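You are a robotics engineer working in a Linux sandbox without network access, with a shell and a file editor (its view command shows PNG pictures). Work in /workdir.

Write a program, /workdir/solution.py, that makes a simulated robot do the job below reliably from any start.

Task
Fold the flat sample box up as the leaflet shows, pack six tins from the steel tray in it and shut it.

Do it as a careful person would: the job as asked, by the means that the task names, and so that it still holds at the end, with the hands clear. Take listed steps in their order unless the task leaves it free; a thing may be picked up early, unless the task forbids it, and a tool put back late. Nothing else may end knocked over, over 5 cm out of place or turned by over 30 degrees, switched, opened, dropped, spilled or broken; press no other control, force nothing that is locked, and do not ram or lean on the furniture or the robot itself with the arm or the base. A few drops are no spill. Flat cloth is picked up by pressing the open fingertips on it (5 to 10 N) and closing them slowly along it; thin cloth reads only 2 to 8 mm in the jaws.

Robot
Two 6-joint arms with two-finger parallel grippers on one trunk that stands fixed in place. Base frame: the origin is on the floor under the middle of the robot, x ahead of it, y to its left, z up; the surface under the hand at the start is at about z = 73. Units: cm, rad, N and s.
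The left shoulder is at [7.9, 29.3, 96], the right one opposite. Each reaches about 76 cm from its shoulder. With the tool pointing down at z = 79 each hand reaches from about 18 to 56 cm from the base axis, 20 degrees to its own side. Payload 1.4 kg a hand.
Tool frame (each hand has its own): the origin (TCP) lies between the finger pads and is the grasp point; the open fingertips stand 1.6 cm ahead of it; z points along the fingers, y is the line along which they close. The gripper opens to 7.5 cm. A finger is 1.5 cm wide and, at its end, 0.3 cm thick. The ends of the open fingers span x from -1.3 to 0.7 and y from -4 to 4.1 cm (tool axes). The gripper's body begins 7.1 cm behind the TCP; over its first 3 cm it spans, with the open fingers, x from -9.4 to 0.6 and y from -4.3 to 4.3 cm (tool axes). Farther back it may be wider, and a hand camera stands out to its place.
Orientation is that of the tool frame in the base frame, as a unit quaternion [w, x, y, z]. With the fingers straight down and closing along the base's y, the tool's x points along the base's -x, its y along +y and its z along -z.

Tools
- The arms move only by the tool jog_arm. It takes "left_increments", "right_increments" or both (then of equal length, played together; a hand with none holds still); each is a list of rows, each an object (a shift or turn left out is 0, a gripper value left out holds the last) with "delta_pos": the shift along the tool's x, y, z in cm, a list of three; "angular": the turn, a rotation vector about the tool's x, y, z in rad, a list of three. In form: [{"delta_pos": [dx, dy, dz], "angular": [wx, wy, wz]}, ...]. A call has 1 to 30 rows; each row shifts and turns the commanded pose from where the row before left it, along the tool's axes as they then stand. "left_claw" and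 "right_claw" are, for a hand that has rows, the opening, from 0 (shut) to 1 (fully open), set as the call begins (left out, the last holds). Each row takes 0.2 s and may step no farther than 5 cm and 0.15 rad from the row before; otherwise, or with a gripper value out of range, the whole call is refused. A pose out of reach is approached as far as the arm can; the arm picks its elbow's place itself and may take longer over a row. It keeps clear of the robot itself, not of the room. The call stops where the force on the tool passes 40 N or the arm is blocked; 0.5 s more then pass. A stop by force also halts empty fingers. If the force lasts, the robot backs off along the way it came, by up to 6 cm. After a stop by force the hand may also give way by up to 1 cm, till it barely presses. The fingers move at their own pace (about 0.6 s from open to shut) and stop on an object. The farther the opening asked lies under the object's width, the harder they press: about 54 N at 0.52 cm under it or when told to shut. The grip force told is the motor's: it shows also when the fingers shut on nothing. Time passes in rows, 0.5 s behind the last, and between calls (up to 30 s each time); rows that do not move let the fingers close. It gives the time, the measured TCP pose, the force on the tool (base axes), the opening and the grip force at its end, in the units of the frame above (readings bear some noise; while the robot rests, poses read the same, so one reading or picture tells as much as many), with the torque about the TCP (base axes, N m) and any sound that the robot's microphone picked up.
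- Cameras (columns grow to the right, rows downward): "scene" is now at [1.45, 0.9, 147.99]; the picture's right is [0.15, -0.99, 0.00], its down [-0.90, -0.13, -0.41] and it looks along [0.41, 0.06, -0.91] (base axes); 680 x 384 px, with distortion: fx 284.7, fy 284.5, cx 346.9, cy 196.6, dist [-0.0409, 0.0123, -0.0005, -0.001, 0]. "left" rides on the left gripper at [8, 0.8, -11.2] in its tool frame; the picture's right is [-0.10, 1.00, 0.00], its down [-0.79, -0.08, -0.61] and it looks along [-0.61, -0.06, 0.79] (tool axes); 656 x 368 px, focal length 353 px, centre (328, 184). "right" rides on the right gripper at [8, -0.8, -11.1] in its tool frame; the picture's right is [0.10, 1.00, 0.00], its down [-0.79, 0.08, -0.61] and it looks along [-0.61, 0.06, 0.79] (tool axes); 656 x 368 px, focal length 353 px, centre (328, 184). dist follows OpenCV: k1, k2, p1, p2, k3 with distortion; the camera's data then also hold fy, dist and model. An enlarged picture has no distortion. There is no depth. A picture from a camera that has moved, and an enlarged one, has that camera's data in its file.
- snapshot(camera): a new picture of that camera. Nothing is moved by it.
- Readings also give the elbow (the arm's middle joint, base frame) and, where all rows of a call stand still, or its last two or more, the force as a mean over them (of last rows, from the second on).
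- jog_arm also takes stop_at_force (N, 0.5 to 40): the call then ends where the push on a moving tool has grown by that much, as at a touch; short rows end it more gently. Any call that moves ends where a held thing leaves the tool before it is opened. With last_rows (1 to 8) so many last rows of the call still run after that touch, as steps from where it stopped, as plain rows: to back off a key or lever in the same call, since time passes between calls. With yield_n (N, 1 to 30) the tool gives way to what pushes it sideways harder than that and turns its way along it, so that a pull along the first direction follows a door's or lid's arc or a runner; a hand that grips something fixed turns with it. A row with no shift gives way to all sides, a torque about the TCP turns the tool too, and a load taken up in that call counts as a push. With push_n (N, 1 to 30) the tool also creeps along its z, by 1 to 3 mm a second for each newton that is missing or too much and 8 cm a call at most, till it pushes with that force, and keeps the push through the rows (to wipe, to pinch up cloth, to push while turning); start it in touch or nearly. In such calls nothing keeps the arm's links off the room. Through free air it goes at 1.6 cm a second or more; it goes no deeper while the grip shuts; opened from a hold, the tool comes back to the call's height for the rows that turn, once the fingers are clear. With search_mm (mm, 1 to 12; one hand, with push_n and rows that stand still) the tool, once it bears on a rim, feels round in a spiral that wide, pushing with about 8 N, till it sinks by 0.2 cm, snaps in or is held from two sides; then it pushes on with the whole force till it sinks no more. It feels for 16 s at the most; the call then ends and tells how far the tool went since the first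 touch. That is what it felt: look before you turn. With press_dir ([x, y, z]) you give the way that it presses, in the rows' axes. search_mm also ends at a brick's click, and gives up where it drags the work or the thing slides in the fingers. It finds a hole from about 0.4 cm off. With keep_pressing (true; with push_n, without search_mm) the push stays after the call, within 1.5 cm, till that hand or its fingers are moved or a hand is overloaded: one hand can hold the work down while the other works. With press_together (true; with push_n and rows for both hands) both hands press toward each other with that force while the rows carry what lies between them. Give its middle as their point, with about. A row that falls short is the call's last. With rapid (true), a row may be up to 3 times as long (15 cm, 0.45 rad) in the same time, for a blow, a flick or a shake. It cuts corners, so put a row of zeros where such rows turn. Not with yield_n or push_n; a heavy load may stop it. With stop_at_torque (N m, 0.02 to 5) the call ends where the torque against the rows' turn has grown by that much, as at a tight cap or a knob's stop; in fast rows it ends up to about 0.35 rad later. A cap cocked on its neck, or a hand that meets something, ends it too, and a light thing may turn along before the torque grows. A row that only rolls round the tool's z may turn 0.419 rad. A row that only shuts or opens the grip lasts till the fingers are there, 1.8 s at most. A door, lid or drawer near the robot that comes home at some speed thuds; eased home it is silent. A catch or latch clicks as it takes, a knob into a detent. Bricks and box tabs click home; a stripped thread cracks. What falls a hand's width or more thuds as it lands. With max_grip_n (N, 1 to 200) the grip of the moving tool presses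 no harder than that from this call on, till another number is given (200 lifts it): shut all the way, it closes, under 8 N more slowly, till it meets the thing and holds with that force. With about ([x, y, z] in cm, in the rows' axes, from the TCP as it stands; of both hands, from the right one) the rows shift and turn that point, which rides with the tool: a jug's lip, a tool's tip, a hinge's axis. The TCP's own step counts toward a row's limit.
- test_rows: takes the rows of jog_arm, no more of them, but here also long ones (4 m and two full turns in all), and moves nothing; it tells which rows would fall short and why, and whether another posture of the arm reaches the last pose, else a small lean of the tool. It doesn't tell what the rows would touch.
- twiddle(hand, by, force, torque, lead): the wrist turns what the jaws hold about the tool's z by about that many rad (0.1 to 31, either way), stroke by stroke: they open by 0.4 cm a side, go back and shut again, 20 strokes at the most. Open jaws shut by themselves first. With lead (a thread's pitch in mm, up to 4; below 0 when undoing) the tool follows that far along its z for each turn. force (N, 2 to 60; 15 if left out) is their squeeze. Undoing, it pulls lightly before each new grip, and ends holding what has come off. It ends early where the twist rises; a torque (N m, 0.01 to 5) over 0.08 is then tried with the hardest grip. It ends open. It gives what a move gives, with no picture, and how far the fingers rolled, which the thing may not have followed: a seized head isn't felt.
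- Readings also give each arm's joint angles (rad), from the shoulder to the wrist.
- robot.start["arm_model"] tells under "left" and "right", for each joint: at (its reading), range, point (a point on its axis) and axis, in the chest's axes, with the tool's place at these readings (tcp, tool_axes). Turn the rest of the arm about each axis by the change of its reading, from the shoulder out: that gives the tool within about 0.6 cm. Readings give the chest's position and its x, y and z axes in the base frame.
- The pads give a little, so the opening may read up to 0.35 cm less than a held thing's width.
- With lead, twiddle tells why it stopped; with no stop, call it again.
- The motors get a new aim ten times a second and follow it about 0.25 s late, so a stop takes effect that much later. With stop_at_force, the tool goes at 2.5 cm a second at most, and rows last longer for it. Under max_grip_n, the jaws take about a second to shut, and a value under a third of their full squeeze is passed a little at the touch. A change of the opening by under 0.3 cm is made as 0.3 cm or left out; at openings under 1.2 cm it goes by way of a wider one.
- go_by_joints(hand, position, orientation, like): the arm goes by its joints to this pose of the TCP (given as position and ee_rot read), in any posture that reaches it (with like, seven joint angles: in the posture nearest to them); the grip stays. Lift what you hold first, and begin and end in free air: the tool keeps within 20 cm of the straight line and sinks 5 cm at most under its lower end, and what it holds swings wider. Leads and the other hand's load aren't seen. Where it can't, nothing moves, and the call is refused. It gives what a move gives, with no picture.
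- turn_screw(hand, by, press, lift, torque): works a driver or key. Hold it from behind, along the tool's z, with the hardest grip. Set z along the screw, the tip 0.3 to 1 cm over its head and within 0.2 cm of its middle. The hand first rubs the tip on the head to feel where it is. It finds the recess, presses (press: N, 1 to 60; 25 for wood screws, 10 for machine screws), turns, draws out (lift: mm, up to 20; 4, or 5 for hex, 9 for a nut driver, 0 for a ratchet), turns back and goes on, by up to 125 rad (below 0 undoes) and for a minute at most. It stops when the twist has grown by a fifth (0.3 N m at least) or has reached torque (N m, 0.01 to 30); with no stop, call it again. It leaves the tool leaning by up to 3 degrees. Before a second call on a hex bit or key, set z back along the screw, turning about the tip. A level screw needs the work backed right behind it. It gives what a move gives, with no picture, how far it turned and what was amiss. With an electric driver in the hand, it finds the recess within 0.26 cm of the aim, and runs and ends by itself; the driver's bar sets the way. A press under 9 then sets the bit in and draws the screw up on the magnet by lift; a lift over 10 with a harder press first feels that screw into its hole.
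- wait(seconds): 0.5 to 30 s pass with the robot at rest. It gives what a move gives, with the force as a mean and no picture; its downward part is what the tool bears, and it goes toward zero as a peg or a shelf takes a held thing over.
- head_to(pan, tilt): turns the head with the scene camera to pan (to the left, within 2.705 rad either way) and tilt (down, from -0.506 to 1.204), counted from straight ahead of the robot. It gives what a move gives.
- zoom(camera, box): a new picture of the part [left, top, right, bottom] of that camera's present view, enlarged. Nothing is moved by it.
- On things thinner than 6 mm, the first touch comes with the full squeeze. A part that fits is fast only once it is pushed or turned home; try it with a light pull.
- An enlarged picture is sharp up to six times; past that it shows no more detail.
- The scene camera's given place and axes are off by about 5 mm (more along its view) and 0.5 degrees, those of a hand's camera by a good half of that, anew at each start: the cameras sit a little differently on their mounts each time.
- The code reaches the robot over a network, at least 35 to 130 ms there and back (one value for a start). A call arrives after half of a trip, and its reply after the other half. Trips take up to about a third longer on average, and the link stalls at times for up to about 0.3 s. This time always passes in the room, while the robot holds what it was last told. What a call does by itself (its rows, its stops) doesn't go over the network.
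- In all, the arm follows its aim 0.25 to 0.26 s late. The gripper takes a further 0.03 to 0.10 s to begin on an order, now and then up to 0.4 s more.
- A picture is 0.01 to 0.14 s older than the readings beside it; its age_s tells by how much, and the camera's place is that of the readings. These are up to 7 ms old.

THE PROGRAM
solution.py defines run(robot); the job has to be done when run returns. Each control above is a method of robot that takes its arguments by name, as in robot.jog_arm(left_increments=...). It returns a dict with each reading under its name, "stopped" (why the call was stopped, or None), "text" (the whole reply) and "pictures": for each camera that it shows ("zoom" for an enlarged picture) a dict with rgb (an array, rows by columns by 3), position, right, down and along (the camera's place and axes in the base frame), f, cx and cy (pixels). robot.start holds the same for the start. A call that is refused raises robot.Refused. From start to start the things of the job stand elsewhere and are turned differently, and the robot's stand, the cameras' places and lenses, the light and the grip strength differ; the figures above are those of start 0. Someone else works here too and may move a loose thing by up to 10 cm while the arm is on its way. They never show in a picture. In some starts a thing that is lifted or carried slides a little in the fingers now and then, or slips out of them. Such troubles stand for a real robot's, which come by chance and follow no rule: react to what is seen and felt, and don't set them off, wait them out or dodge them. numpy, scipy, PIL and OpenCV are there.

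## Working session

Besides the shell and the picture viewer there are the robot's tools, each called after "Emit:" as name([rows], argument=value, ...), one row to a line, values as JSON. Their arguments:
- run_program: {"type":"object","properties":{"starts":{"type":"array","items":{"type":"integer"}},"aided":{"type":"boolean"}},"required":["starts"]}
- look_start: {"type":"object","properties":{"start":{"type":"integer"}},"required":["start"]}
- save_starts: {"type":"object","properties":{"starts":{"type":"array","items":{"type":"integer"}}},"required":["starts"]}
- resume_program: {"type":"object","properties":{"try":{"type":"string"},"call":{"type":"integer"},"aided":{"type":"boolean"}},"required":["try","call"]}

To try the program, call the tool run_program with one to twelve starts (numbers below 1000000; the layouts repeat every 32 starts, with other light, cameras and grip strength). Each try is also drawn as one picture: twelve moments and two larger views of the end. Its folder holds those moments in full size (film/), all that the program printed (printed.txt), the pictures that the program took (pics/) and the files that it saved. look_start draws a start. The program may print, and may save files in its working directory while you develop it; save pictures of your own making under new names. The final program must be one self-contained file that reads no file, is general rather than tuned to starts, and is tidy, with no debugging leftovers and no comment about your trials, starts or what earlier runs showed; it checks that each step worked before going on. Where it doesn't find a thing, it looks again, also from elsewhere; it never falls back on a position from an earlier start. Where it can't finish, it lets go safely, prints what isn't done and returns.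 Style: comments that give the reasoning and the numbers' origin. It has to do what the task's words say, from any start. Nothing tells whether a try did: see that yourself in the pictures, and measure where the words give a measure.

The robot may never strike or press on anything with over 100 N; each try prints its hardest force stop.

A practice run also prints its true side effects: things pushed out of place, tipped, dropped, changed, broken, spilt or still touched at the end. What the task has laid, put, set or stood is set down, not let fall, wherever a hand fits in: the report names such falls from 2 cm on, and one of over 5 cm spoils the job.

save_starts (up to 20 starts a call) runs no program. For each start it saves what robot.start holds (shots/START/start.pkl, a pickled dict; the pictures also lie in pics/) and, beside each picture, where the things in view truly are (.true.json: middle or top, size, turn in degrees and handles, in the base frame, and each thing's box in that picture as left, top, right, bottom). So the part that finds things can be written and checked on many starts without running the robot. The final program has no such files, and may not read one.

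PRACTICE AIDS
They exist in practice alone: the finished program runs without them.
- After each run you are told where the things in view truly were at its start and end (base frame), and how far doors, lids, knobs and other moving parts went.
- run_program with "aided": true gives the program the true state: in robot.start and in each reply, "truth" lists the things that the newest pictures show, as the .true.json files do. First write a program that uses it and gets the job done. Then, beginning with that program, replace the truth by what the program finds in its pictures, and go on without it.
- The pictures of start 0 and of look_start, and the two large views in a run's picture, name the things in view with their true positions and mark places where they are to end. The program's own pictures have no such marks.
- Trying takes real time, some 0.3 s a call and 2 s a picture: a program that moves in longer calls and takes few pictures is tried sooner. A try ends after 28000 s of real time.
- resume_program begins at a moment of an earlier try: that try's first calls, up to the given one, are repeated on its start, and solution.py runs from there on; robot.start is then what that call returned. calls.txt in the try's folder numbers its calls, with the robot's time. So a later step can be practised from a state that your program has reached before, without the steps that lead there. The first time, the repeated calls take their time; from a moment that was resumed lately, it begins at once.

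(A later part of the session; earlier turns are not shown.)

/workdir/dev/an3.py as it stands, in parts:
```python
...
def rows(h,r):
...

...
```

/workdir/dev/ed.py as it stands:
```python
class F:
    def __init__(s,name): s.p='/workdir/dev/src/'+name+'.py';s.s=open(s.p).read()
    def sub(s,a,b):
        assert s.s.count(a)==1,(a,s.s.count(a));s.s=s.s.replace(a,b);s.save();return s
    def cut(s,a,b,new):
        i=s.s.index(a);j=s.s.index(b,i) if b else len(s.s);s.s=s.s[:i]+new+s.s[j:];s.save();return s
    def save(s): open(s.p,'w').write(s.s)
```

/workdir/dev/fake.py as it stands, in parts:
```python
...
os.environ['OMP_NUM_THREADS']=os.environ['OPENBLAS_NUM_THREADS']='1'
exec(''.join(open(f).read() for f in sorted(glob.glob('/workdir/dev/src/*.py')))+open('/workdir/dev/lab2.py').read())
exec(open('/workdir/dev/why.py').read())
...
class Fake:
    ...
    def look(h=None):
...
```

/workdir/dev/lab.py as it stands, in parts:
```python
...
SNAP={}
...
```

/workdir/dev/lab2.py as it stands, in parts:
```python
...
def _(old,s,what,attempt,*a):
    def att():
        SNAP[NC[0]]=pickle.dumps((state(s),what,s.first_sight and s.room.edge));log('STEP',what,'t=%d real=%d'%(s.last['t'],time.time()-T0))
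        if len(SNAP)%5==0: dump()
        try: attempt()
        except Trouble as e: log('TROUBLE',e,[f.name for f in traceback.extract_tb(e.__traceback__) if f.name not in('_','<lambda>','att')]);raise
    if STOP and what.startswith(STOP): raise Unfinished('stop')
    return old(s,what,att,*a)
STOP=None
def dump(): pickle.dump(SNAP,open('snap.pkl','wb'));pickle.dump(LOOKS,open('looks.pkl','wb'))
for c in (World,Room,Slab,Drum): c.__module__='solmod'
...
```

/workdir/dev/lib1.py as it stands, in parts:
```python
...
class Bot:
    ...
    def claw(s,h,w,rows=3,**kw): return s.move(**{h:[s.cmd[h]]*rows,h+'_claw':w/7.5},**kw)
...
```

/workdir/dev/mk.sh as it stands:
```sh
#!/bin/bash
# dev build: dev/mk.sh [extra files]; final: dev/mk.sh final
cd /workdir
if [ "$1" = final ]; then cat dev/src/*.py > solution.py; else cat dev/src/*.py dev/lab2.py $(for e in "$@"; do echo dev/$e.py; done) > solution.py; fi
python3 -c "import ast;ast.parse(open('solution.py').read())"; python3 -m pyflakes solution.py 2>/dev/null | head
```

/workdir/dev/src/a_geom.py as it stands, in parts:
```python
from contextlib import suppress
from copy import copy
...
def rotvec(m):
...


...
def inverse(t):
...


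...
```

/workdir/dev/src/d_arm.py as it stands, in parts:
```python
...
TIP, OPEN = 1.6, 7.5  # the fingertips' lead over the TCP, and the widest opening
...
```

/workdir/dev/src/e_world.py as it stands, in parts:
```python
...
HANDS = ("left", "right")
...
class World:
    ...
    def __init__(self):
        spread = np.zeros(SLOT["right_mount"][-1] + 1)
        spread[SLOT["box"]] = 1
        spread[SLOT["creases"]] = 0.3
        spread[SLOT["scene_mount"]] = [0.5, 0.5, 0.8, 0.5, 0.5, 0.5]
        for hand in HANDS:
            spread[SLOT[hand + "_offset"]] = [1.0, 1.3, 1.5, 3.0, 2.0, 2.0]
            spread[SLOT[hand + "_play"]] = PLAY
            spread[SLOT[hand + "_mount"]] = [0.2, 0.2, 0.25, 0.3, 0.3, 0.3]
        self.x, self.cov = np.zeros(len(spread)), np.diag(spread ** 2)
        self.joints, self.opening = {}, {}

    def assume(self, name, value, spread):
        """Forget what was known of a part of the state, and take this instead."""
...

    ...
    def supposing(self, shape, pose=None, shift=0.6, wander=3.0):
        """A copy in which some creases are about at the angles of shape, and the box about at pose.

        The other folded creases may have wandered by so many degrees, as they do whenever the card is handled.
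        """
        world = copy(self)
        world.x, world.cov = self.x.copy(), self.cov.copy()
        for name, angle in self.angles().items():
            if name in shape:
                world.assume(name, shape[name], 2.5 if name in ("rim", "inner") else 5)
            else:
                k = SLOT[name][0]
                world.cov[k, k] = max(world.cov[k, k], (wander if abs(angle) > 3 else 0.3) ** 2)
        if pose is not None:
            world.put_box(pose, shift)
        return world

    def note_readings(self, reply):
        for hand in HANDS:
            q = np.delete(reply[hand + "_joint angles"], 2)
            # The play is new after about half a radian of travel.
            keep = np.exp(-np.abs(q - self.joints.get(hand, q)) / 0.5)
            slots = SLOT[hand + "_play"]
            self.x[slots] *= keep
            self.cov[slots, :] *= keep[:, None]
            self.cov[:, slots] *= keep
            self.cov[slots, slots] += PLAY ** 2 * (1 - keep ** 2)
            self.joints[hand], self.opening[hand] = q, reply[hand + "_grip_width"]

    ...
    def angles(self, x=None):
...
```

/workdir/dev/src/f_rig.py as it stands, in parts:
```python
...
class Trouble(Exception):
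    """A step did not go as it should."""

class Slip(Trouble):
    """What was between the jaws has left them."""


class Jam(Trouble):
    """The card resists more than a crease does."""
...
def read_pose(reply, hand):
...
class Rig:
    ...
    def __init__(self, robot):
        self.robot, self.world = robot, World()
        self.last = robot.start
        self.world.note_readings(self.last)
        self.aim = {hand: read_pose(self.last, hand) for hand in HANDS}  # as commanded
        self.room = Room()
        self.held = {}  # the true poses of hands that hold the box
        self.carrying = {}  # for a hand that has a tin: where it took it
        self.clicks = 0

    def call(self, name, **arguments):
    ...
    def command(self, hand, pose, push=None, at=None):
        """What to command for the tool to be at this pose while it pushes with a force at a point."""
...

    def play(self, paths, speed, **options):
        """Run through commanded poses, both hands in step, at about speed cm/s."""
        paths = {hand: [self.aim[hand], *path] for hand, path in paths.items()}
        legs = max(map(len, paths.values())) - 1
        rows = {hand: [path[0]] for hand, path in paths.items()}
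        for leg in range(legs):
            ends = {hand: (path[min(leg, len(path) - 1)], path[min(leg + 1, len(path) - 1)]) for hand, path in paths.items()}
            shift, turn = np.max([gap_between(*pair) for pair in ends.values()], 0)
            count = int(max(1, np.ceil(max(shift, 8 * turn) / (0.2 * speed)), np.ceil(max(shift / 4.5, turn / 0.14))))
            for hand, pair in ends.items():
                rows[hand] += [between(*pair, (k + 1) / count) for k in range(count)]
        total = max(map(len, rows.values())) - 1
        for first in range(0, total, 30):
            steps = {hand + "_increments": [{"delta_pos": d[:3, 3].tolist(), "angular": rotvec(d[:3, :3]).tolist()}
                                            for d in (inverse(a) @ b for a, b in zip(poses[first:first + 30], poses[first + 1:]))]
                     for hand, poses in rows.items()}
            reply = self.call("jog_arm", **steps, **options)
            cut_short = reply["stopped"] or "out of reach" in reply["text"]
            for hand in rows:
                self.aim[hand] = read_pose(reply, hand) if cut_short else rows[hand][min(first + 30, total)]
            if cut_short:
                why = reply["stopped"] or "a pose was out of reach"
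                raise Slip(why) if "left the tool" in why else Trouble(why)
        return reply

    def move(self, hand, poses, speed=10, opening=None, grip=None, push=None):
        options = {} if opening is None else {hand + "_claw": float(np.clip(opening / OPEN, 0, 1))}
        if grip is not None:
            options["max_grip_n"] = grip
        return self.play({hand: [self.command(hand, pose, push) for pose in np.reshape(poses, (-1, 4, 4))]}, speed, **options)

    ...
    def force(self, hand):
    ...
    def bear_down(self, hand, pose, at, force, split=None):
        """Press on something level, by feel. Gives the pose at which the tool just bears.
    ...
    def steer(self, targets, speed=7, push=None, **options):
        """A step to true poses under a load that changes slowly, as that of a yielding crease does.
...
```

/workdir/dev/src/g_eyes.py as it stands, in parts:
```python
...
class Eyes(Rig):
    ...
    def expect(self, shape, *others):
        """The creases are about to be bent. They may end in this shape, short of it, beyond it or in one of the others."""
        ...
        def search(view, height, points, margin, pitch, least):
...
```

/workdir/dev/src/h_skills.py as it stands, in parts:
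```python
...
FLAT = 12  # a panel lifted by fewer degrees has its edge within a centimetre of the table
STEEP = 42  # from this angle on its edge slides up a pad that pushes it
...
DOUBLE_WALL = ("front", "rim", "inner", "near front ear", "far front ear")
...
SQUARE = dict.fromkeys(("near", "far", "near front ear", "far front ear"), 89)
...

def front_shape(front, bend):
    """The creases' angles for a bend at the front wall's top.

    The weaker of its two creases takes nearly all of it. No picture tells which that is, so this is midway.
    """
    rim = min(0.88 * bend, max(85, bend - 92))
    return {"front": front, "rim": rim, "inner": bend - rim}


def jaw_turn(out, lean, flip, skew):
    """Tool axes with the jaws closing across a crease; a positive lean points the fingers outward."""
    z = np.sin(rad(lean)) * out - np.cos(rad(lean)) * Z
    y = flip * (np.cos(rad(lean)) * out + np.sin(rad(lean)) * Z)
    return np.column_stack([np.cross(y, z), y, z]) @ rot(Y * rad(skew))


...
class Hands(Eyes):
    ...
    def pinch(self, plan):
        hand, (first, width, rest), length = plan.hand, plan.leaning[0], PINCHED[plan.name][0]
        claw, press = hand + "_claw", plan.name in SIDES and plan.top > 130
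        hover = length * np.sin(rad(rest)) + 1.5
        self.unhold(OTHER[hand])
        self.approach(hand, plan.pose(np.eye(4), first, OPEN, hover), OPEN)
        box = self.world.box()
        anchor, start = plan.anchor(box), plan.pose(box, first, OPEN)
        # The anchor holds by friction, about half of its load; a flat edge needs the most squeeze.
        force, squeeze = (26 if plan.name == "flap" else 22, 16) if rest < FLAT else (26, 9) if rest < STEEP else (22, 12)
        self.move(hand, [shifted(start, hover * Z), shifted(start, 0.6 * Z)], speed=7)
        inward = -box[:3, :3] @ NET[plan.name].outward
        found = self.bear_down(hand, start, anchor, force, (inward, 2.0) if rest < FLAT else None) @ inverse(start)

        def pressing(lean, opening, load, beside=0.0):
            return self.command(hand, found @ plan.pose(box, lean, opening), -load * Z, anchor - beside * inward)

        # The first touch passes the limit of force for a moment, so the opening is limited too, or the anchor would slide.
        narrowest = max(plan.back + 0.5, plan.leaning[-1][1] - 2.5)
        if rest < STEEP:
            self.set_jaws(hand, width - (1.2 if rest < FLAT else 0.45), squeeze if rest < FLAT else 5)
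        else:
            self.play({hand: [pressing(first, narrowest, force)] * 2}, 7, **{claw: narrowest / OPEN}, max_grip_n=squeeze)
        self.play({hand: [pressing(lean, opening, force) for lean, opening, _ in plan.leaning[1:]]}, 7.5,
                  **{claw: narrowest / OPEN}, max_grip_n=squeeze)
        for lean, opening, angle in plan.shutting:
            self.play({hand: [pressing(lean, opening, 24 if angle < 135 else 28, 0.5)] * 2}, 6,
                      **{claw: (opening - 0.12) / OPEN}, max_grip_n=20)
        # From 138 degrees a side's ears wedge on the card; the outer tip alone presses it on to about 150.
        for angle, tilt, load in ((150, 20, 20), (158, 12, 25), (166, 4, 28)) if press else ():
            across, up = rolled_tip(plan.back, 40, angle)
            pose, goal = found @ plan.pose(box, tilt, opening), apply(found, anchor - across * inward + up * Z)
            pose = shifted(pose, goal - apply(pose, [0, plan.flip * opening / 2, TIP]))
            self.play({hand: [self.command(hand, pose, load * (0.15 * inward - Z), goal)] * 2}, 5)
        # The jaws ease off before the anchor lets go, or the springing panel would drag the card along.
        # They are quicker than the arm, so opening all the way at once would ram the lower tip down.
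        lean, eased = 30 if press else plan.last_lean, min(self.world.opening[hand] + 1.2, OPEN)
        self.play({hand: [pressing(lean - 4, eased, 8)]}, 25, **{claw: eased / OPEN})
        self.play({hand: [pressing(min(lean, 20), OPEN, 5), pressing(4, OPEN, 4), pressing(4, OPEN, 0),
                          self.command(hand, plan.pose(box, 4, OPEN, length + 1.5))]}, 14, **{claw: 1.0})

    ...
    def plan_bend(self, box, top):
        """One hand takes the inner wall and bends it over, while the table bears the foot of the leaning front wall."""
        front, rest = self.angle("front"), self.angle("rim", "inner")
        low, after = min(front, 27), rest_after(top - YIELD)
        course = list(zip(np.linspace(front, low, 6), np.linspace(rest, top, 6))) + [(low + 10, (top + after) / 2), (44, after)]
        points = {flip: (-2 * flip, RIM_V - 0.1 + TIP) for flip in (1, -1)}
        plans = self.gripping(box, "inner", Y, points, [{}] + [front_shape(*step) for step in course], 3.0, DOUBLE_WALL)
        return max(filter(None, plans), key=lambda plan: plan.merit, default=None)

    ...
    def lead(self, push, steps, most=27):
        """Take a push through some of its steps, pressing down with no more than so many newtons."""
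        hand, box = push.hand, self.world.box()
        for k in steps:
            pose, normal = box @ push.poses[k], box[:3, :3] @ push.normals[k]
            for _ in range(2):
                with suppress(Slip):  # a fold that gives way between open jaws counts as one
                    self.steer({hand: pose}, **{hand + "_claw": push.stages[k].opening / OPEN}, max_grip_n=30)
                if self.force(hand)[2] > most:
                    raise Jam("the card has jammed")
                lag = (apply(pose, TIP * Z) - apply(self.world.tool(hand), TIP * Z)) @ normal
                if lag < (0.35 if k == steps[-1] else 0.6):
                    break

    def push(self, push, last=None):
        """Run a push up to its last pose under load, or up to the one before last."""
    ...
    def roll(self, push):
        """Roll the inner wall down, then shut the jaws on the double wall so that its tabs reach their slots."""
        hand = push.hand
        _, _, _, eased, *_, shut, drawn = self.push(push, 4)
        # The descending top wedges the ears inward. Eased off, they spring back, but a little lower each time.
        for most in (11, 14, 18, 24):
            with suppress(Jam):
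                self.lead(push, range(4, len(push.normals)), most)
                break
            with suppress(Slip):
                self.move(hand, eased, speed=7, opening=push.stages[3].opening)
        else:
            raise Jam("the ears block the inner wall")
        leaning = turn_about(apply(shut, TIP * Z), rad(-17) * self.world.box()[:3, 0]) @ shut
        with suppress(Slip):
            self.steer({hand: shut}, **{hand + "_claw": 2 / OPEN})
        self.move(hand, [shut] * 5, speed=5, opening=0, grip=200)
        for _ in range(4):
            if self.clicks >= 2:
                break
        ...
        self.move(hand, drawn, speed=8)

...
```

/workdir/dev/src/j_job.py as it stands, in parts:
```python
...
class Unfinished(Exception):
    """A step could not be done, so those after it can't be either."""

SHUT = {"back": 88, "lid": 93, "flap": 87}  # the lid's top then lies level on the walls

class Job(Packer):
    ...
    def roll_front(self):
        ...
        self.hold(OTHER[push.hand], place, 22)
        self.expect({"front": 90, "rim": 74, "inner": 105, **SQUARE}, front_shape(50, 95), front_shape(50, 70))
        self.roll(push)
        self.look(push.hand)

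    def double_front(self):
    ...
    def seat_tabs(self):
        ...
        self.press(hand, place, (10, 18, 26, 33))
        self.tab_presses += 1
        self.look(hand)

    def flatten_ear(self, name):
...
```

```bash
cd /workdir; for f in runs/05[5-9]*/log.txt runs/06*/log.txt; do grep -B5 -A1 "passed its limit" $f | cut -c1-170 | sed "s|^|$(basename $(dirname $f)) |"; done; grep -h TROUBLE runs/05[5-9]*/log.txt runs/06*/log.txt | cut -c1-200 | sed -E 's/^[0-9]+ //' | sort | uniq -c | sort -rn
```

```text
057_start3 140 r tip 10.7,-0.2,1.3 z 0.04,-0.01,-1.00 e 0.0,-0.2,0.2 F -1,0,3 M -0.03,0.04,-0.05 w 7.49 0
057_start3 141 r tip 10.8,-0.1,0.5 z 0.03,-0.01,-1.00 e 0.1,-0.1,0.3 F -8,-1,4 M 0.05,0.02,0.04 w 7.49 0
057_start3 142 r tip 10.7,-0.1,0.4 z 0.03,-0.01,-1.00 e 0.1,-0.1,0.6 F 2,0,9 M 0.07,0.47,-0.07 w 7.49 0
057_start3 143 r tip 10.7,0.1,0.2 z 0.04,-0.00,-1.00 e -0.2,-1.4,1.5 F 4,-0,23 M -0.07,1.18,0.01 w 7.49 0
057_start3 144 r tip 10.0,0.3,0.3 z 0.09,0.01,-1.00 e 2.1,-1.2,1.8 F 1,-3,22 M 0.10,0.63,-0.04 w 6.5 10
057_start3 145 TEXT ['stopped in row 6 (right hand): the force on the tool passed its limit at 40 N (the readings are from after the stop); the commanded pose is now the measured on
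057_start3 145 r tip 9.8,0.1,1.9 z 0.55,0.01,-0.83 e 0.0,0.0,0.0 F -1,-0,5 M -0.03,-0.04,-0.02 w 4.95 0
057_start3 145 TROUBLE stopped in row 6 (right hand): the force on the tool passed its limit at 40 N (the readings are from after the stop); the commanded pose is now the measured o
057_start3 146 r tip 10.3,0.2,2.4 z 0.58,0.01,-0.82 e 0.5,0.1,0.5 F 1,0,4 M 0.00,0.04,-0.04 w 6.53 0
058_start11 332 l tip 0.1,10.0,5.9 z 0.37,-0.62,-0.69 e -0.3,-0.0,-0.2 F -2,4,3 M 0.00,0.01,-0.04 w 4.4 0
058_start11 333 l tip 0.0,7.9,5.7 z 0.38,-0.62,-0.69 e -0.3,-0.2,0.1 F -3,6,3 M -0.06,-0.02,-0.04 w 4.4 0
058_start11 334 l tip 0.1,6.9,5.0 z 0.38,-0.58,-0.72 e -0.1,-0.4,0.5 F -3,7,5 M -0.12,0.04,-0.05 w 4.1 0
058_start11 335 l tip 0.2,6.3,4.9 z 0.37,-0.44,-0.82 e 0.1,-0.7,1.4 F -6,16,21 M -0.21,0.15,-0.07 w 3.7 0
058_start11 336 l tip 0.0,6.3,4.5 z 0.37,-0.44,-0.82 e 0.1,-0.9,1.9 F -3,18,29 M -0.16,0.30,-0.16 w 3.7 0
058_start11 337 TEXT ['stopped in row 2 (left hand): the force on the tool passed its limit at 43 N (the readings are from after the stop); the commanded pose is now the measured one
058_start11 337 l tip 0.3,6.0,5.2 z 0.38,-0.35,-0.86 e 0.0,0.0,0.0 F -3,9,12 M 0.14,0.02,-0.16 w 3.32 6
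058_start11 337 TROUBLE stopped in row 2 (left hand): the force on the tool passed its limit at 43 N (the readings are from after the stop); the commanded pose is now the measured on
058_start11 338 l tip 0.3,6.1,5.0 z 0.38,-0.35,-0.86 e 0.1,0.1,-0.2 F 0,3,8 M -0.01,0.10,-0.04 w 4.91 0
058_start11 --
058_start11 359 l tip 0.0,9.8,6.1 z 0.38,-0.62,-0.68 e -0.1,-0.4,0.4 F -2,4,2 M -0.11,-0.03,-0.05 w 4.43 0
058_start11 360 l tip -0.0,7.9,5.7 z 0.37,-0.63,-0.68 e -0.1,-0.5,0.7 F -4,6,4 M -0.05,-0.08,-0.03 w 4.43 0
058_start11 361 l tip -0.1,7.1,5.0 z 0.38,-0.58,-0.73 e -0.2,-0.6,1.0 F -4,7,6 M -0.11,0.01,-0.05 w 4.13 0
058_start11 362 l tip 0.0,6.2,4.8 z 0.36,-0.44,-0.82 e -0.0,-1.0,1.9 F -4,16,23 M -0.27,0.19,-0.15 w 3.73 0
058_start11 363 l tip 0.0,6.2,4.5 z 0.37,-0.44,-0.81 e 0.0,-1.2,2.4 F -4,16,28 M -0.09,0.28,-0.16 w 3.75 1
058_start11 364 TEXT ['stopped in row 2 (left hand): the force on the tool passed its limit at 42 N (the readings are from after the stop); the commanded pose is now the measured one
058_start11 364 l tip 0.1,6.2,5.3 z 0.39,-0.29,-0.87 e 0.0,0.0,0.0 F -3,7,14 M 0.14,0.09,-0.10 w 3.32 5
058_start11 364 TROUBLE stopped in row 2 (left hand): the force on the tool passed its limit at 42 N (the readings are from after the stop); the commanded pose is now the measured on
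058_start11 365 l tip 0.2,6.3,5.0 z 0.39,-0.29,-0.88 e 0.1,0.1,-0.2 F -0,2,10 M -0.04,0.06,-0.07 w 4.91 0
058_start11 --
058_start11 388 l tip -0.1,7.9,5.7 z 0.37,-0.63,-0.68 e -0.4,-0.2,0.1 F -2,5,5 M -0.03,-0.01,-0.06 w 4.43 0
058_start11 389 l tip -0.1,7.0,5.1 z 0.37,-0.58,-0.73 e -0.4,-0.3,0.3 F -3,6,5 M -0.10,0.06,-0.06 w 4.13 0
058_start11 390 l tip 0.1,6.2,4.9 z 0.37,-0.44,-0.81 e -0.2,-0.7,1.2 F -4,13,16 M -0.19,0.14,-0.09 w 3.75 0
058_start11 391 l tip -0.0,6.2,4.6 z 0.37,-0.43,-0.82 e -0.2,-1.0,1.8 F -7,17,27 M -0.11,0.22,-0.14 w 3.75 1
058_start11 392 l tip -0.1,6.7,4.0 z 0.38,-0.19,-0.90 e -0.3,-1.1,2.2 F -5,11,33 M -0.35,0.30,-0.13 w 3.24 4
058_start11 393 TEXT ['stopped in row 2 (left hand): the force on the tool passed its limit at 42 N (the readings are from after the stop); the commanded pose is now the measured one
058_start11 393 l tip 0.1,6.4,5.2 z 0.39,-0.16,-0.91 e 0.0,0.0,0.0 F -2,4,17 M 0.27,0.08,-0.01 w 2.97 12
058_start11 393 TROUBLE stopped in row 2 (left hand): the force on the tool passed its limit at 42 N (the readings are from after the stop); the commanded pose is now the measured on
058_start11 394 l tip 0.1,6.5,5.0 z 0.39,-0.16,-0.91 e 0.0,0.0,-0.3 F -0,2,13 M -0.02,0.09,-0.08 w 4.54 0
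058_start12 124 r tip -6.8,-2.2,0.9 z -0.59,0.40,-0.70 e -3.8,2.5,4.5 F -7,2,22 M 0.11,-0.02,-0.11 w 3.37 0
058_start12 125 r tip -6.8,-2.2,0.6 z -0.56,0.39,-0.72 e -4.5,3.0,5.0 F 3,1,24 M -0.02,0.29,0.02 w 2.96 0
058_start12 126 r tip -6.7,-2.4,0.9 z -0.34,0.41,-0.85 e -4.2,2.8,2.8 F -0,4,15 M 0.00,0.64,-0.07 w 2.79 5
058_start12 127 r tip -6.6,-2.4,0.9 z -0.23,0.41,-0.88 e -4.2,3.7,3.1 F -1,3,26 M -0.07,0.88,-0.01 w 2.79 4
058_start12 128 r tip -6.6,-2.4,0.8 z -0.11,0.42,-0.90 e -3.6,4.2,3.2 F -2,0,36 M -0.05,1.06,-0.00 w 2.77 4
058_start12 129 TEXT ['stopped in row 2 (right hand): the force on the tool passed its limit at 40 N (the readings are from after the stop); the commanded pose is now the measured on
058_start12 129 r tip -7.3,-2.3,0.8 z -0.14,0.43,-0.89 e 0.0,0.0,0.0 F 1,-1,2 M 0.03,0.01,-0.02 w 3.96 0
058_start12 129 TROUBLE stopped in row 2 (right hand): the force on the tool passed its limit at 40 N (the readings are from after the stop); the commanded pose is now the measured o
058_start12 130 r tip -7.5,-2.4,0.8 z -0.14,0.42,-0.90 e -0.1,-0.1,-0.0 F 1,-1,3 M -0.02,-0.02,0.01 w 5.55 0
058_start3 130 check r 49/54 w0/260 s44 box 40.8,-20.3,2.4 42.0,-20.1,3.0 far=33/33 near=81/82 nearF=-4 nearB=-7
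058_start3 131 r tip 10.5,-0.1,1.2 z 0.03,-0.00,-1.00 e -0.1,-0.1,0.1 F 1,-0,3 M -0.03,0.06,0.03 w 7.46 0
058_start3 132 r tip 10.5,0.0,0.5 z 0.03,-0.00,-1.00 e -0.1,0.0,0.2 F -0,0,1 M -0.03,0.03,-0.04 w 7.46 0
058_start3 133 r tip 10.4,-0.1,0.3 z 0.03,-0.00,-1.00 e -0.2,0.0,0.5 F -4,-0,7 M -0.08,0.23,0.00 w 7.46 0
058_start3 134 r tip 10.3,-0.3,-0.2 z 0.02,-0.01,-1.00 e -0.3,1.5,1.7 F 0,0,26 M -0.05,1.21,0.00 w 7.46 0
058_start3 135 TEXT ['stopped in row 1 (right hand): the force on the tool passed its limit at 40 N (the readings are from after the stop); the commanded pose is now the measured on
058_start3 135 r tip 10.3,0.0,0.3 z 0.02,0.00,-1.00 e 0.0,0.0,0.0 F 4,-1,6 M -0.04,0.35,0.09 w 6.73 2
058_start3 135 TROUBLE stopped in row 1 (right hand): the force on the tool passed its limit at 40 N (the readings are from after the stop); the commanded pose is now the measured o
058_start3 136 r tip 10.5,0.0,0.3 z 0.03,0.00,-1.00 e 0.2,0.0,0.0 F 2,-1,6 M -0.05,0.31,0.03 w 7.49 0
058_start7 130 check r 75/75 w1/300 s74 box 42.6,-21.1,6.7 42.3,-21.3,6.0 far=35/34 near=82/81 nearF=-6 nearB=-6
058_start7 131 r tip 10.7,0.2,1.4 z 0.04,-0.00,-1.00 e 0.2,0.2,0.3 F -4,-0,2 M 0.03,0.06,-0.04 w 7.5 0
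058_start7 132 r tip 10.7,0.1,0.6 z 0.04,-0.00,-1.00 e 0.2,0.1,0.4 F -0,0,4 M 0.03,0.13,-0.03 w 7.5 0
058_start7 133 r tip 10.7,0.2,0.4 z 0.04,-0.00,-1.00 e 0.1,0.1,0.7 F -4,-0,10 M 0.08,0.30,-0.06 w 7.5 0
058_start7 134 r tip 10.6,0.3,0.1 z 0.03,0.00,-1.00 e -0.2,-1.4,2.0 F -0,1,27 M -0.06,0.89,0.00 w 7.48 0
058_start7 135 TEXT ['stopped in row 2 (right hand): the force on the tool passed its limit at 40 N (the readings are from after the stop); the commanded pose is now the measured on
058_start7 135 r tip 10.3,-0.0,0.5 z 0.02,-0.01,-1.00 e 0.0,0.0,0.0 F -4,-2,3 M -0.08,0.05,0.01 w 6.46 0
058_start7 135 TROUBLE stopped in row 2 (right hand): the force on the tool passed its limit at 40 N (the readings are from after the stop); the commanded pose is now the measured o
058_start7 136 r tip 10.4,0.1,0.5 z 0.03,-0.01,-1.00 e 0.1,0.1,0.0 F 4,1,5 M 0.08,0.21,-0.00 w 7.46 0
058_start7 --
058_start7 495 l tip 0.0,6.8,5.1 z 0.38,-0.59,-0.71 e 0.2,-0.3,0.5 F -4,6,4 M -0.16,-0.03,0.02 w 4.14 0
058_start7 496 l tip 0.1,6.0,4.7 z 0.37,-0.48,-0.80 e 0.3,-0.8,1.3 F -5,12,13 M -0.40,0.09,-0.12 w 3.74 0
058_start7 497 l tip 0.0,6.0,4.5 z 0.37,-0.48,-0.79 e 0.3,-1.3,1.8 F -5,12,18 M -0.41,0.06,-0.11 w 3.75 0
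058_start7 498 l tip 0.0,6.1,4.2 z 0.38,-0.29,-0.88 e 0.4,-1.8,2.5 F -5,10,27 M -0.64,0.06,-0.07 w 3.1 7
058_start7 499 l tip 0.0,6.4,3.7 z 0.38,-0.28,-0.88 e 0.4,-1.9,2.9 F -7,11,32 M -0.47,0.17,-0.14 w 3.09 6
058_start7 500 TEXT ['stopped in row 2 (left hand): the force on the tool passed its limit at 40 N (the readings are from after the stop); the commanded pose is now the measured one
058_start7 500 l tip 0.2,6.1,3.8 z 0.39,-0.27,-0.88 e 0.0,0.0,0.0 F 0,1,10 M 0.01,0.06,-0.01 w 2.68 6
058_start7 500 TROUBLE stopped in row 2 (left hand): the force on the tool passed its limit at 40 N (the readings are from after the stop); the commanded pose is now the measured on
058_start7 501 l tip 0.2,5.9,3.7 z 0.39,-0.28,-0.88 e 0.1,-0.2,-0.2 F -2,3,4 M -0.04,0.00,-0.02 w 4.29 1
     14 TROUBLE the right hand's camera does not see the box as the head's did ['raise_side', 'shift_box', 'drag', 'hold', 'approach', 'calibrate']
     14 TROUBLE the hands can't reach the box for this ['double_front', 'fold_in_jaws', 'arrange']
      8 TROUBLE stopped in row 2 (left hand): the held thing left the tool; the commanded pose is now the measured one ['double_front', 'roll_front', 'roll', 'push', 'lead', 'steer', 'play']
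      6 TROUBLE the hands can't reach the box for this ['fold_ear', 'arrange']
      6 TROUBLE the card has jammed ['double_front', 'roll_front', 'roll', 'push', 'lead']
      2 TROUBLE the box is not to be seen ['double_front', 'roll_front', 'look', 'survey']
      2 TROUBLE stopped in row 2 (right hand): the force on the tool passed its limit at 40 N (the readings are from after the stop); the commanded pose is now the measured one ['raise_side', 'fold_in_jaw
      2 TROUBLE stopped in row 2 (left hand): the force on the tool passed its limit at 42 N (the readings are from after the stop); the commanded pose is now the measured one ['double_front', 'roll_front
      2 TROUBLE a pose was out of reach ['double_front', '_rf', 'move', 'play']
      1 TROUBLE stopped in row 6 (right hand): the force on the tool passed its limit at 40 N (the readings are from after the stop); the commanded pose is now the measured one ['raise_side', 'fold_in_jaw
      1 TROUBLE stopped in row 3 (right hand): the held thing left the tool; the commanded pose is now the measured one ['raise_side', 'fold_in_jaws', 'pinch', 'play']
      1 TROUBLE stopped in row 2 (left hand): the force on the tool passed its limit at 43 N (the readings are from after the stop); the commanded pose is now the measured one ['double_front', 'roll_front
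      1 TROUBLE stopped in row 2 (left hand): the force on the tool passed its limit at 40 N (the readings are from after the stop); the commanded pose is now the measured one ['double_front', 'roll_front
      1 TROUBLE stopped in row 1 (right hand): the force on the tool passed its limit at 40 N (the readings are from after the stop); the commanded pose is now the measured one ['raise_side', 'fold_in_jaw
```

```bash
cd /workdir; cat dev/src/a_geom.py | head -30; cat > dev/t.py <<'EOF'
exec(open('/workdir/dev/ed.py').read())
f=F('f_rig')
f.sub('''class Slip(Trouble):
    """What was between the jaws has left them."""


''','')
f.sub('''        self.clicks = 0
''','''        self.claw = dict.fromkeys(HANDS, 1.0)  # as commanded
        self.clicks = 0
''')
f.cut('''        total = max(map(len, rows.values())) - 1
''','''    def move(self, hand, poses''','''        total = max(map(len, rows.values())) - 1
        self.claw = {hand: options.get(hand + "_claw", claw) for hand, claw in self.claw.items()}
        for first in range(0, total, 30):
            steps = {hand + "_increments": [{"delta_pos": d[:3, 3].tolist(), "angular": rotvec(d[:3, :3]).tolist()}
                                            for d in (inverse(a) @ b for a, b in zip(poses[first:first + 30], poses[first + 1:]))]
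                     for hand, poses in rows.items()}
            reply = self.call("jog_arm", **steps, **options)
            cut_short = reply["stopped"] or "out of reach" in reply["text"]
            for hand in rows:
                self.aim[hand] = read_pose(reply, hand) if cut_short else rows[hand][min(first + 30, total)]
            # The robot takes card that touches both open jaws for a held thing, and stops where it comes free.
            freed = re.search(r"row (\\d+) \\((\\w+) hand\\): the held thing left", reply["text"])
            if freed and self.claw[freed[2]] > 0 and resumes:
                return self.play({hand: poses[first + int(freed[1]):] for hand, poses in rows.items()}, 1.05 * speed, resumes - 1, **options)
            if cut_short:
                raise Trouble(reply["stopped"] or "a pose was out of reach")
        return reply

''')
f.sub('def play(self, paths, speed, **options):','def play(self, paths, speed, resumes=3, **options):')
h=F('h_skills')
h.sub('''                with suppress(Slip):  # a fold that gives way between open jaws counts as one
                    self.steer({hand: pose}, **{hand + "_claw": push.stages[k].opening / OPEN}, max_grip_n=30)
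''','''                self.steer({hand: pose}, **{hand + "_claw": push.stages[k].opening / OPEN}, max_grip_n=30)
''')
h.sub('''            with suppress(Slip):
                self.move(hand, eased, speed=7, opening=push.stages[3].opening)
''','''            self.move(hand, eased, speed=7, opening=push.stages[3].opening)
''')
h.sub('''        with suppress(Slip):
            self.steer({hand: shut}, **{hand + "_claw": 2 / OPEN})
''','''        self.steer({hand: shut}, **{hand + "_claw": 2 / OPEN})
''')
h.sub('''(26, 9) if rest < STEEP else (22, 12)
''','''(25, 9) if rest < STEEP else (22, 12)
''')
h.sub('''        found = self.bear_down(hand, start, anchor, force, (inward, 2.0) if rest < FLAT else None) @ inverse(start)
''','''        # As the jaws first meet a lifted edge, the load leaps by up to 14 N; that must stay under the robot's stop at 40.
        found = self.bear_down(hand, start, anchor, *((force, (inward, 2.0)) if rest < FLAT else (20,))) @ inverse(start)
''')
h.sub('''((150, 20, 20), (158, 12, 25), (166, 4, 28)) if press else ():
''','''((150, 20, 20), (158, 12, 24), (166, 4, 26)) if press else ():
''')
h.sub('''            self.play({hand: [self.command(hand, pose, load * (0.15 * inward - Z), goal)] * 2}, 5)
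''','''            self.play({hand: [self.command(hand, pose, load * (0.15 * inward - Z), goal)] * 2}, 5)
            if self.force(hand)[2] > 30:
                break
        if press:
            self.play({hand: [pressing(30, opening, 12)]}, 10)
''')
h.cut('def front_shape','def jaw_turn','''def front_shape(front, bend, gripped=False):
    """The creases' angles for a bend at the front wall's top, which has two.

    Pinched, the weaker crease takes nearly all; a grip that clamps the inner one leaves it to the outer.
    """
    rim = max(bend - 14, 0.6 * bend) if gripped else min(0.88 * bend, 45 + 0.22 * bend)
    return {"front": front, "rim": rim, "inner": bend - rim}


''')
h.sub('''[{}] + [front_shape(*step) for step in course], 3.0, DOUBLE_WALL)''','''[{}] + [front_shape(*step, gripped=True) for step in course], 3.0, DOUBLE_WALL)''')
j=F('j_job')
j.sub('''        self.expect({"front": 90, "rim": 74, "inner": 105, **SQUARE}, front_shape(50, 95), front_shape(50, 70))
        self.roll(push)
        self.look(push.hand)
''','''        self.shapes = [{"front": 90, "rim": 74, "inner": 105, **SQUARE}, front_shape(52, 115), front_shape(50, 85), {}]
        self.roll(push)
        self.look_at_front(push.hand)

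    def look_at_front(self, hand):
        """Once both tabs have clicked, the wall's shape is known better than a picture tells it."""
        if self.clicks >= 2:
            self.world, self.shapes = self.world.locking(LOCKED), [{}]
        self.look(hand)
''')
j.sub('''        self.tab_presses += 1
        self.look(hand)
''','''        self.tab_presses += 1
        self.look_at_front(hand)
''')
j.sub('''SHUT = {"back"''','''LOCKED = {"front": 89.5, "rim": 85, "inner": 94.5, **SQUARE}  # the double wall holds the front ears, and they the sides
SHUT = {"back"''')
e=F('e_world')
e.sub('''        self.joints, self.opening = {}, {}
''','''        self.joints, self.opening = {}, {}
        self.locked = ()  # creases that can no longer move
''')
e.sub('''        for name, angle in self.angles().items():
            if name in shape:
                world.assume(name, shape[name], 2.5 if name in ("rim", "inner") else 5)
''','''        for name, angle in self.angles().items():
            if name in self.locked:
                continue
            if name in shape:
                world.assume(name, shape[name], 2.5 if name in ("rim", "inner") else 5)
''')
e.sub('''    def note_readings(self, reply):''','''    def locking(self, shape):
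        """A copy in which some creases are at the angles of shape for good."""
        world = self.supposing({})
        for name, angle in shape.items():
            world.assume(name, angle, 0.5)
        world.locked = tuple(shape)
        return world

    def note_readings(self, reply):''')
a=F('a_geom')
a.s=a.s.replace('from contextlib','import re\nfrom contextlib',1);a.save()
EOF
python3 dev/t.py; head -14 dev/src/a_geom.py; grep -n Slip dev/src/*.py
```

```text
from contextlib import suppress
from copy import copy
from itertools import islice, permutations, product

import cv2
import numpy as np
from scipy.optimize import linear_sum_assignment
from scipy.spatial.distance import cdist
from scipy.spatial.transform import Rotation

X, Y, Z = np.eye(3)
rad, deg = np.radians, np.degrees


def unit(v):
    v = np.asarray(v, float)
    return v / np.linalg.norm(v, axis=-1, keepdims=True)


def rot(v):
    """Rotation matrix of a rotation vector."""
    angle = float(np.linalg.norm(v))
    if angle < 1e-12:
        return np.eye(3)
    x, y, z = np.asarray(v) / angle
    k = np.array([[0, -z, y], [z, 0, -x], [-y, x, 0]])
    return np.eye(3) + np.sin(angle) * k + (1 - np.cos(angle)) * k @ k


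def rotvec(m):
import re
from contextlib import suppress
from copy import copy
from itertools import islice, permutations, product

import cv2
import numpy as np
from scipy.optimize import linear_sum_assignment
from scipy.spatial.distance import cdist
from scipy.spatial.transform import Rotation

X, Y, Z = np.eye(3)
rad, deg = np.radians, np.degrees
```

```bash
cd /workdir; python3 - <<'EOF'
s=open('dev/lab2.py').read()
s=s.replace("""        if len(SNAP)%5==0: dump()
""","""        if len(SNAP)%5==0: dump()
        if time.time()-T0>CAP: raise Unfinished('time cap')
""").replace("STOP=None\n","STOP=None;CAP=3900\n")
open('dev/lab2.py','w').write(s)
EOF
dev/mk.sh; cat dev/fake.py | head -60
```

```text
import sys,os,pickle,glob,time,json
os.makedirs('/tmp/fk%s'%sys.argv[1],exist_ok=True);os.chdir('/tmp/fk%s'%sys.argv[1])
os.environ['OMP_NUM_THREADS']=os.environ['OPENBLAS_NUM_THREADS']='1'
exec(''.join(open(f).read() for f in sorted(glob.glob('/workdir/dev/src/*.py')))+open('/workdir/dev/lab2.py').read())
exec(open('/workdir/dev/why.py').read())
EDGE={**dict.fromkeys((0,11,16,21,24),20),**dict.fromkeys((1,2,5,8,9,10,15,17,22,30),25),**dict.fromkeys((6,12,13,14,18,19,23,25,26,28),30),**dict.fromkeys((3,4,7,20,27,29,31),35)}
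def layout(n):
    T=[t for f in glob.glob('/workdir/shots/%d/pics/*.true.json'%n) for d in [json.load(open(f))] for t in (d if isinstance(d,list) else d['things'])]
    b=[t for t in T if t['name']=='flat sample box'][0];tins=[np.array(c) for c in {tuple(t['centre']) for t in T if t['name']=='tin'}]
    tray,c=find_tray(tins);assert c==len(tins)>=3,(n,c,len(tins))
    return frame(rot(Z*rad(b['yaw']+180)),[*b['centre'][:2],73]),tray
class Fake:
    class Refused(Exception): pass
    def __init__(s,n):
        s.start=pickle.load(open('/workdir/shots/%d/start.pkl'%n,'rb'));s.r={k:v for k,v in s.start.items() if k!='pictures'};s.r['text']='';s.T={h:read_pose(s.r,h) for h in HANDS}
    def jog_arm(s,**k):
        r=s.r=dict(s.r,text='')
        for h in HANDS:
            for row in k.get(h+'_increments',[]):
                s.T[h]=s.T[h]@frame(rot(row['angular']),row['delta_pos']);r['t']+=0.2
                if arm_angles(h,s.T[h])[1]<-0.03: r['text']='out of reach';log('REACH',h,ff(arm_angles(h,s.T[h])[0],2))
            r[h+'_position']=s.T[h][:3,3].tolist();r[h+'_ee_rot']=np.roll(Rotation.from_matrix(s.T[h][:3,:3]).as_quat(),1).tolist()
            r[h+'_joint angles']=np.insert(arm_angles(h,s.T[h])[0],2,0).tolist();r[h+'_wrist_force']=[0,0,0]
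            if h+'_claw' in k: r[h+'_grip_width']=round(max(7.5*k[h+'_claw'],4.5 if h in JOB.carrying or k.get('max_grip_n')==45 else 0),2)
        return r
def make(n):
    global JOB
    B,tray=layout(n);s=JOB=Job(Fake(n));s.world.put_box(B,0.1);s.room.put_edge(EDGE[n]);s.room.put_tray(tray);s.room.loose=list(apply(tray,TRAY_SLOTS))
    x=max(B[0,3]+23,58,place_cuts(panel_frames({},B),slice(None))[0][:,0].max()+3);s.room.standing=[Slab([(x,B[1,3]-20),(x+20,B[1,3]-20),(x+20,B[1,3]+20),(x,B[1,3]+20)],73,100)]
    def look(h=None):
        sh_=dict(s.shapes[0])
        if 'rim' in sh_ and len(sh_)==2: r=10.5 if s.angle('rim','inner')<5 else 16.5;sh_={'rim':.78*r,'inner':.22*r}
        if sh_.get('flap',0)>46 and len(sh_)==1: sh_={'flap':48}
        s.world=s.world.supposing(sh_);s.shapes=[{}]
    def survey():
        for h in HANDS: s.park(h)
        look();s.first_sight=True
    def bear(h,pose,at,force,split=None):
        s.play({h:[s.command(h,pose,-force*Z,at)]},4);s.last[h+'_wrist_force']=[0,0,13];return pose
    s.look=look;s.survey=survey;s.check=lambda h:None;s.snap=lambda h:None;s.bear_down=bear;s.note_packed=lambda v:0;s.tins_near=lambda v,m,r:[m];s.clicks=2
    s.calibrated=set(HANDS);f=s.force;s.force=lambda h:np.array([0,0,13. if h in s.held else 0])
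    return s
if __name__=='__main__':
  for n in map(int,sys.argv[2:]):
    LOG=open('log%d.txt'%n,'w');NC[0]=0;s=make(n);t=time.time();res='OK';B=s.world.box()
    sys.stdout=LOG
    try:
        for st in s.steps(): s.pursue(*st)
        for h in HANDS: s.park(h)
    except Unfinished as e: res='FAIL '+str(e);pickle.dump(state(s)|dict.fromkeys(('look','survey','check','snap','bear_down','note_packed','tins_near','force')),open('fail%d.pkl'%n,'wb'))
    sys.stdout=sys.__stdout__;LOG.flush();L=open('log%d.txt'%n).read().split('\n')
    print(n,'e',EDGE[n],ff([*B[:2,3],deg(yaw_of(B))],0),res,NC[0],'calls %ds'%(time.time()-t),[l.split()[2][0]+l.split()[3][0]+l.split()[-1] for l in L if 'PLAN drag' in l or 'PLAN slide' in l],sorted({l for l in L if l.startswith('While')}),flush=True)
```

```bash
cd /workdir; (timeout 500 python3 dev/fake.py a 10 2 &  timeout 500 python3 dev/fake.py b 27 14; wait) 2>&1 | tail
```

```text
27 e 35 51,-24,-28 FAIL doubling the front wall 228 calls 12s ['dr42.5,-21.0,-28.0', 'sr42.5,-21.0,6.0'] ['While doubling the front wall: the jaws have missed the card.', 'While folding the far back ear in: the jaws have missed the card.', 'While folding the far front ear in: the jaws have missed the card.', 'While folding the near back ear in: the jaws have missed the card.', 'While folding the near front ear in: the jaws have missed the card.']
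10 e 25 38,-23,3 FAIL doubling the front wall 225 calls 23s ['dr41.0,-21.0,3.0', 'sr39.5,-21.0,6.0'] ['While doubling the front wall: the jaws have missed the card.', 'While folding the far back ear in: the jaws have missed the card.', 'While folding the far front ear in: the jaws have missed the card.', 'While folding the near back ear in: the jaws have missed the card.', 'While folding the near front ear in: the jaws have missed the card.']
14 e 30 45,-5,-25 FAIL doubling the front wall 230 calls 19s ['dr41.0,-21.0,-25.0', 'sr41.0,-21.0,6.0'] ['While doubling the front wall: the jaws have missed the card.', 'While folding the far back ear in: the jaws have missed the card.', 'While folding the far front ear in: the jaws have missed the card.', 'While folding the near back ear in: the jaws have missed the card.', 'While folding the near front ear in: the jaws have missed the card.']
2 e 25 46,-8,-16 FAIL doubling the front wall 229 calls 20s ['dr41.0,-21.0,-16.0', 'sr41.0,-21.0,6.0'] ['While doubling the front wall: the jaws have missed the card.', 'While folding the far back ear in: the jaws have missed the card.', 'While folding the far front ear in: the jaws have missed the card.', 'While folding the near back ear in: the jaws have missed the card.', 'While folding the near front ear in: the jaws have missed the card.']
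```

```bash
cd /workdir; sed -i "s/4.5 if h in JOB.carrying or k.get('max_grip_n')==45 else 0)/4.5 if h in JOB.carrying or k.get('max_grip_n')==45 else 0.27 if k.get('max_grip_n') in (25,30,200) else 0)/" dev/fake.py; (timeout 550 python3 dev/fake.py a 10 2 0 &  timeout 550 python3 dev/fake.py b 27 14 20; wait) 2>&1 | tail
```

```text
27 e 35 51,-24,-28 OK 464 calls 23s ['dr42.5,-21.0,-28.0', 'sr42.5,-21.0,6.0'] []
10 e 25 38,-23,3 OK 399 calls 35s ['dr41.0,-21.0,3.0', 'sr39.5,-21.0,6.0'] []
14 e 30 45,-5,-25 OK 465 calls 30s ['dr41.0,-21.0,-25.0', 'sr41.0,-21.0,6.0'] []
2 e 25 46,-8,-16 OK 464 calls 35s ['dr41.0,-21.0,-16.0', 'sr41.0,-21.0,6.0'] []
20 e 35 54,-14,-29 OK 465 calls 22s ['dr42.5,-21.0,-29.0', 'sr42.5,-21.0,6.0'] []
0 e 20 35,-18,17 OK 426 calls 53s ['dr38.0,-22.5,17.0', 'sr39.5,-21.0,6.0', 'sr38.0,-21.0,-1.0', 'sr39.5,-21.0,6.0'] []
```

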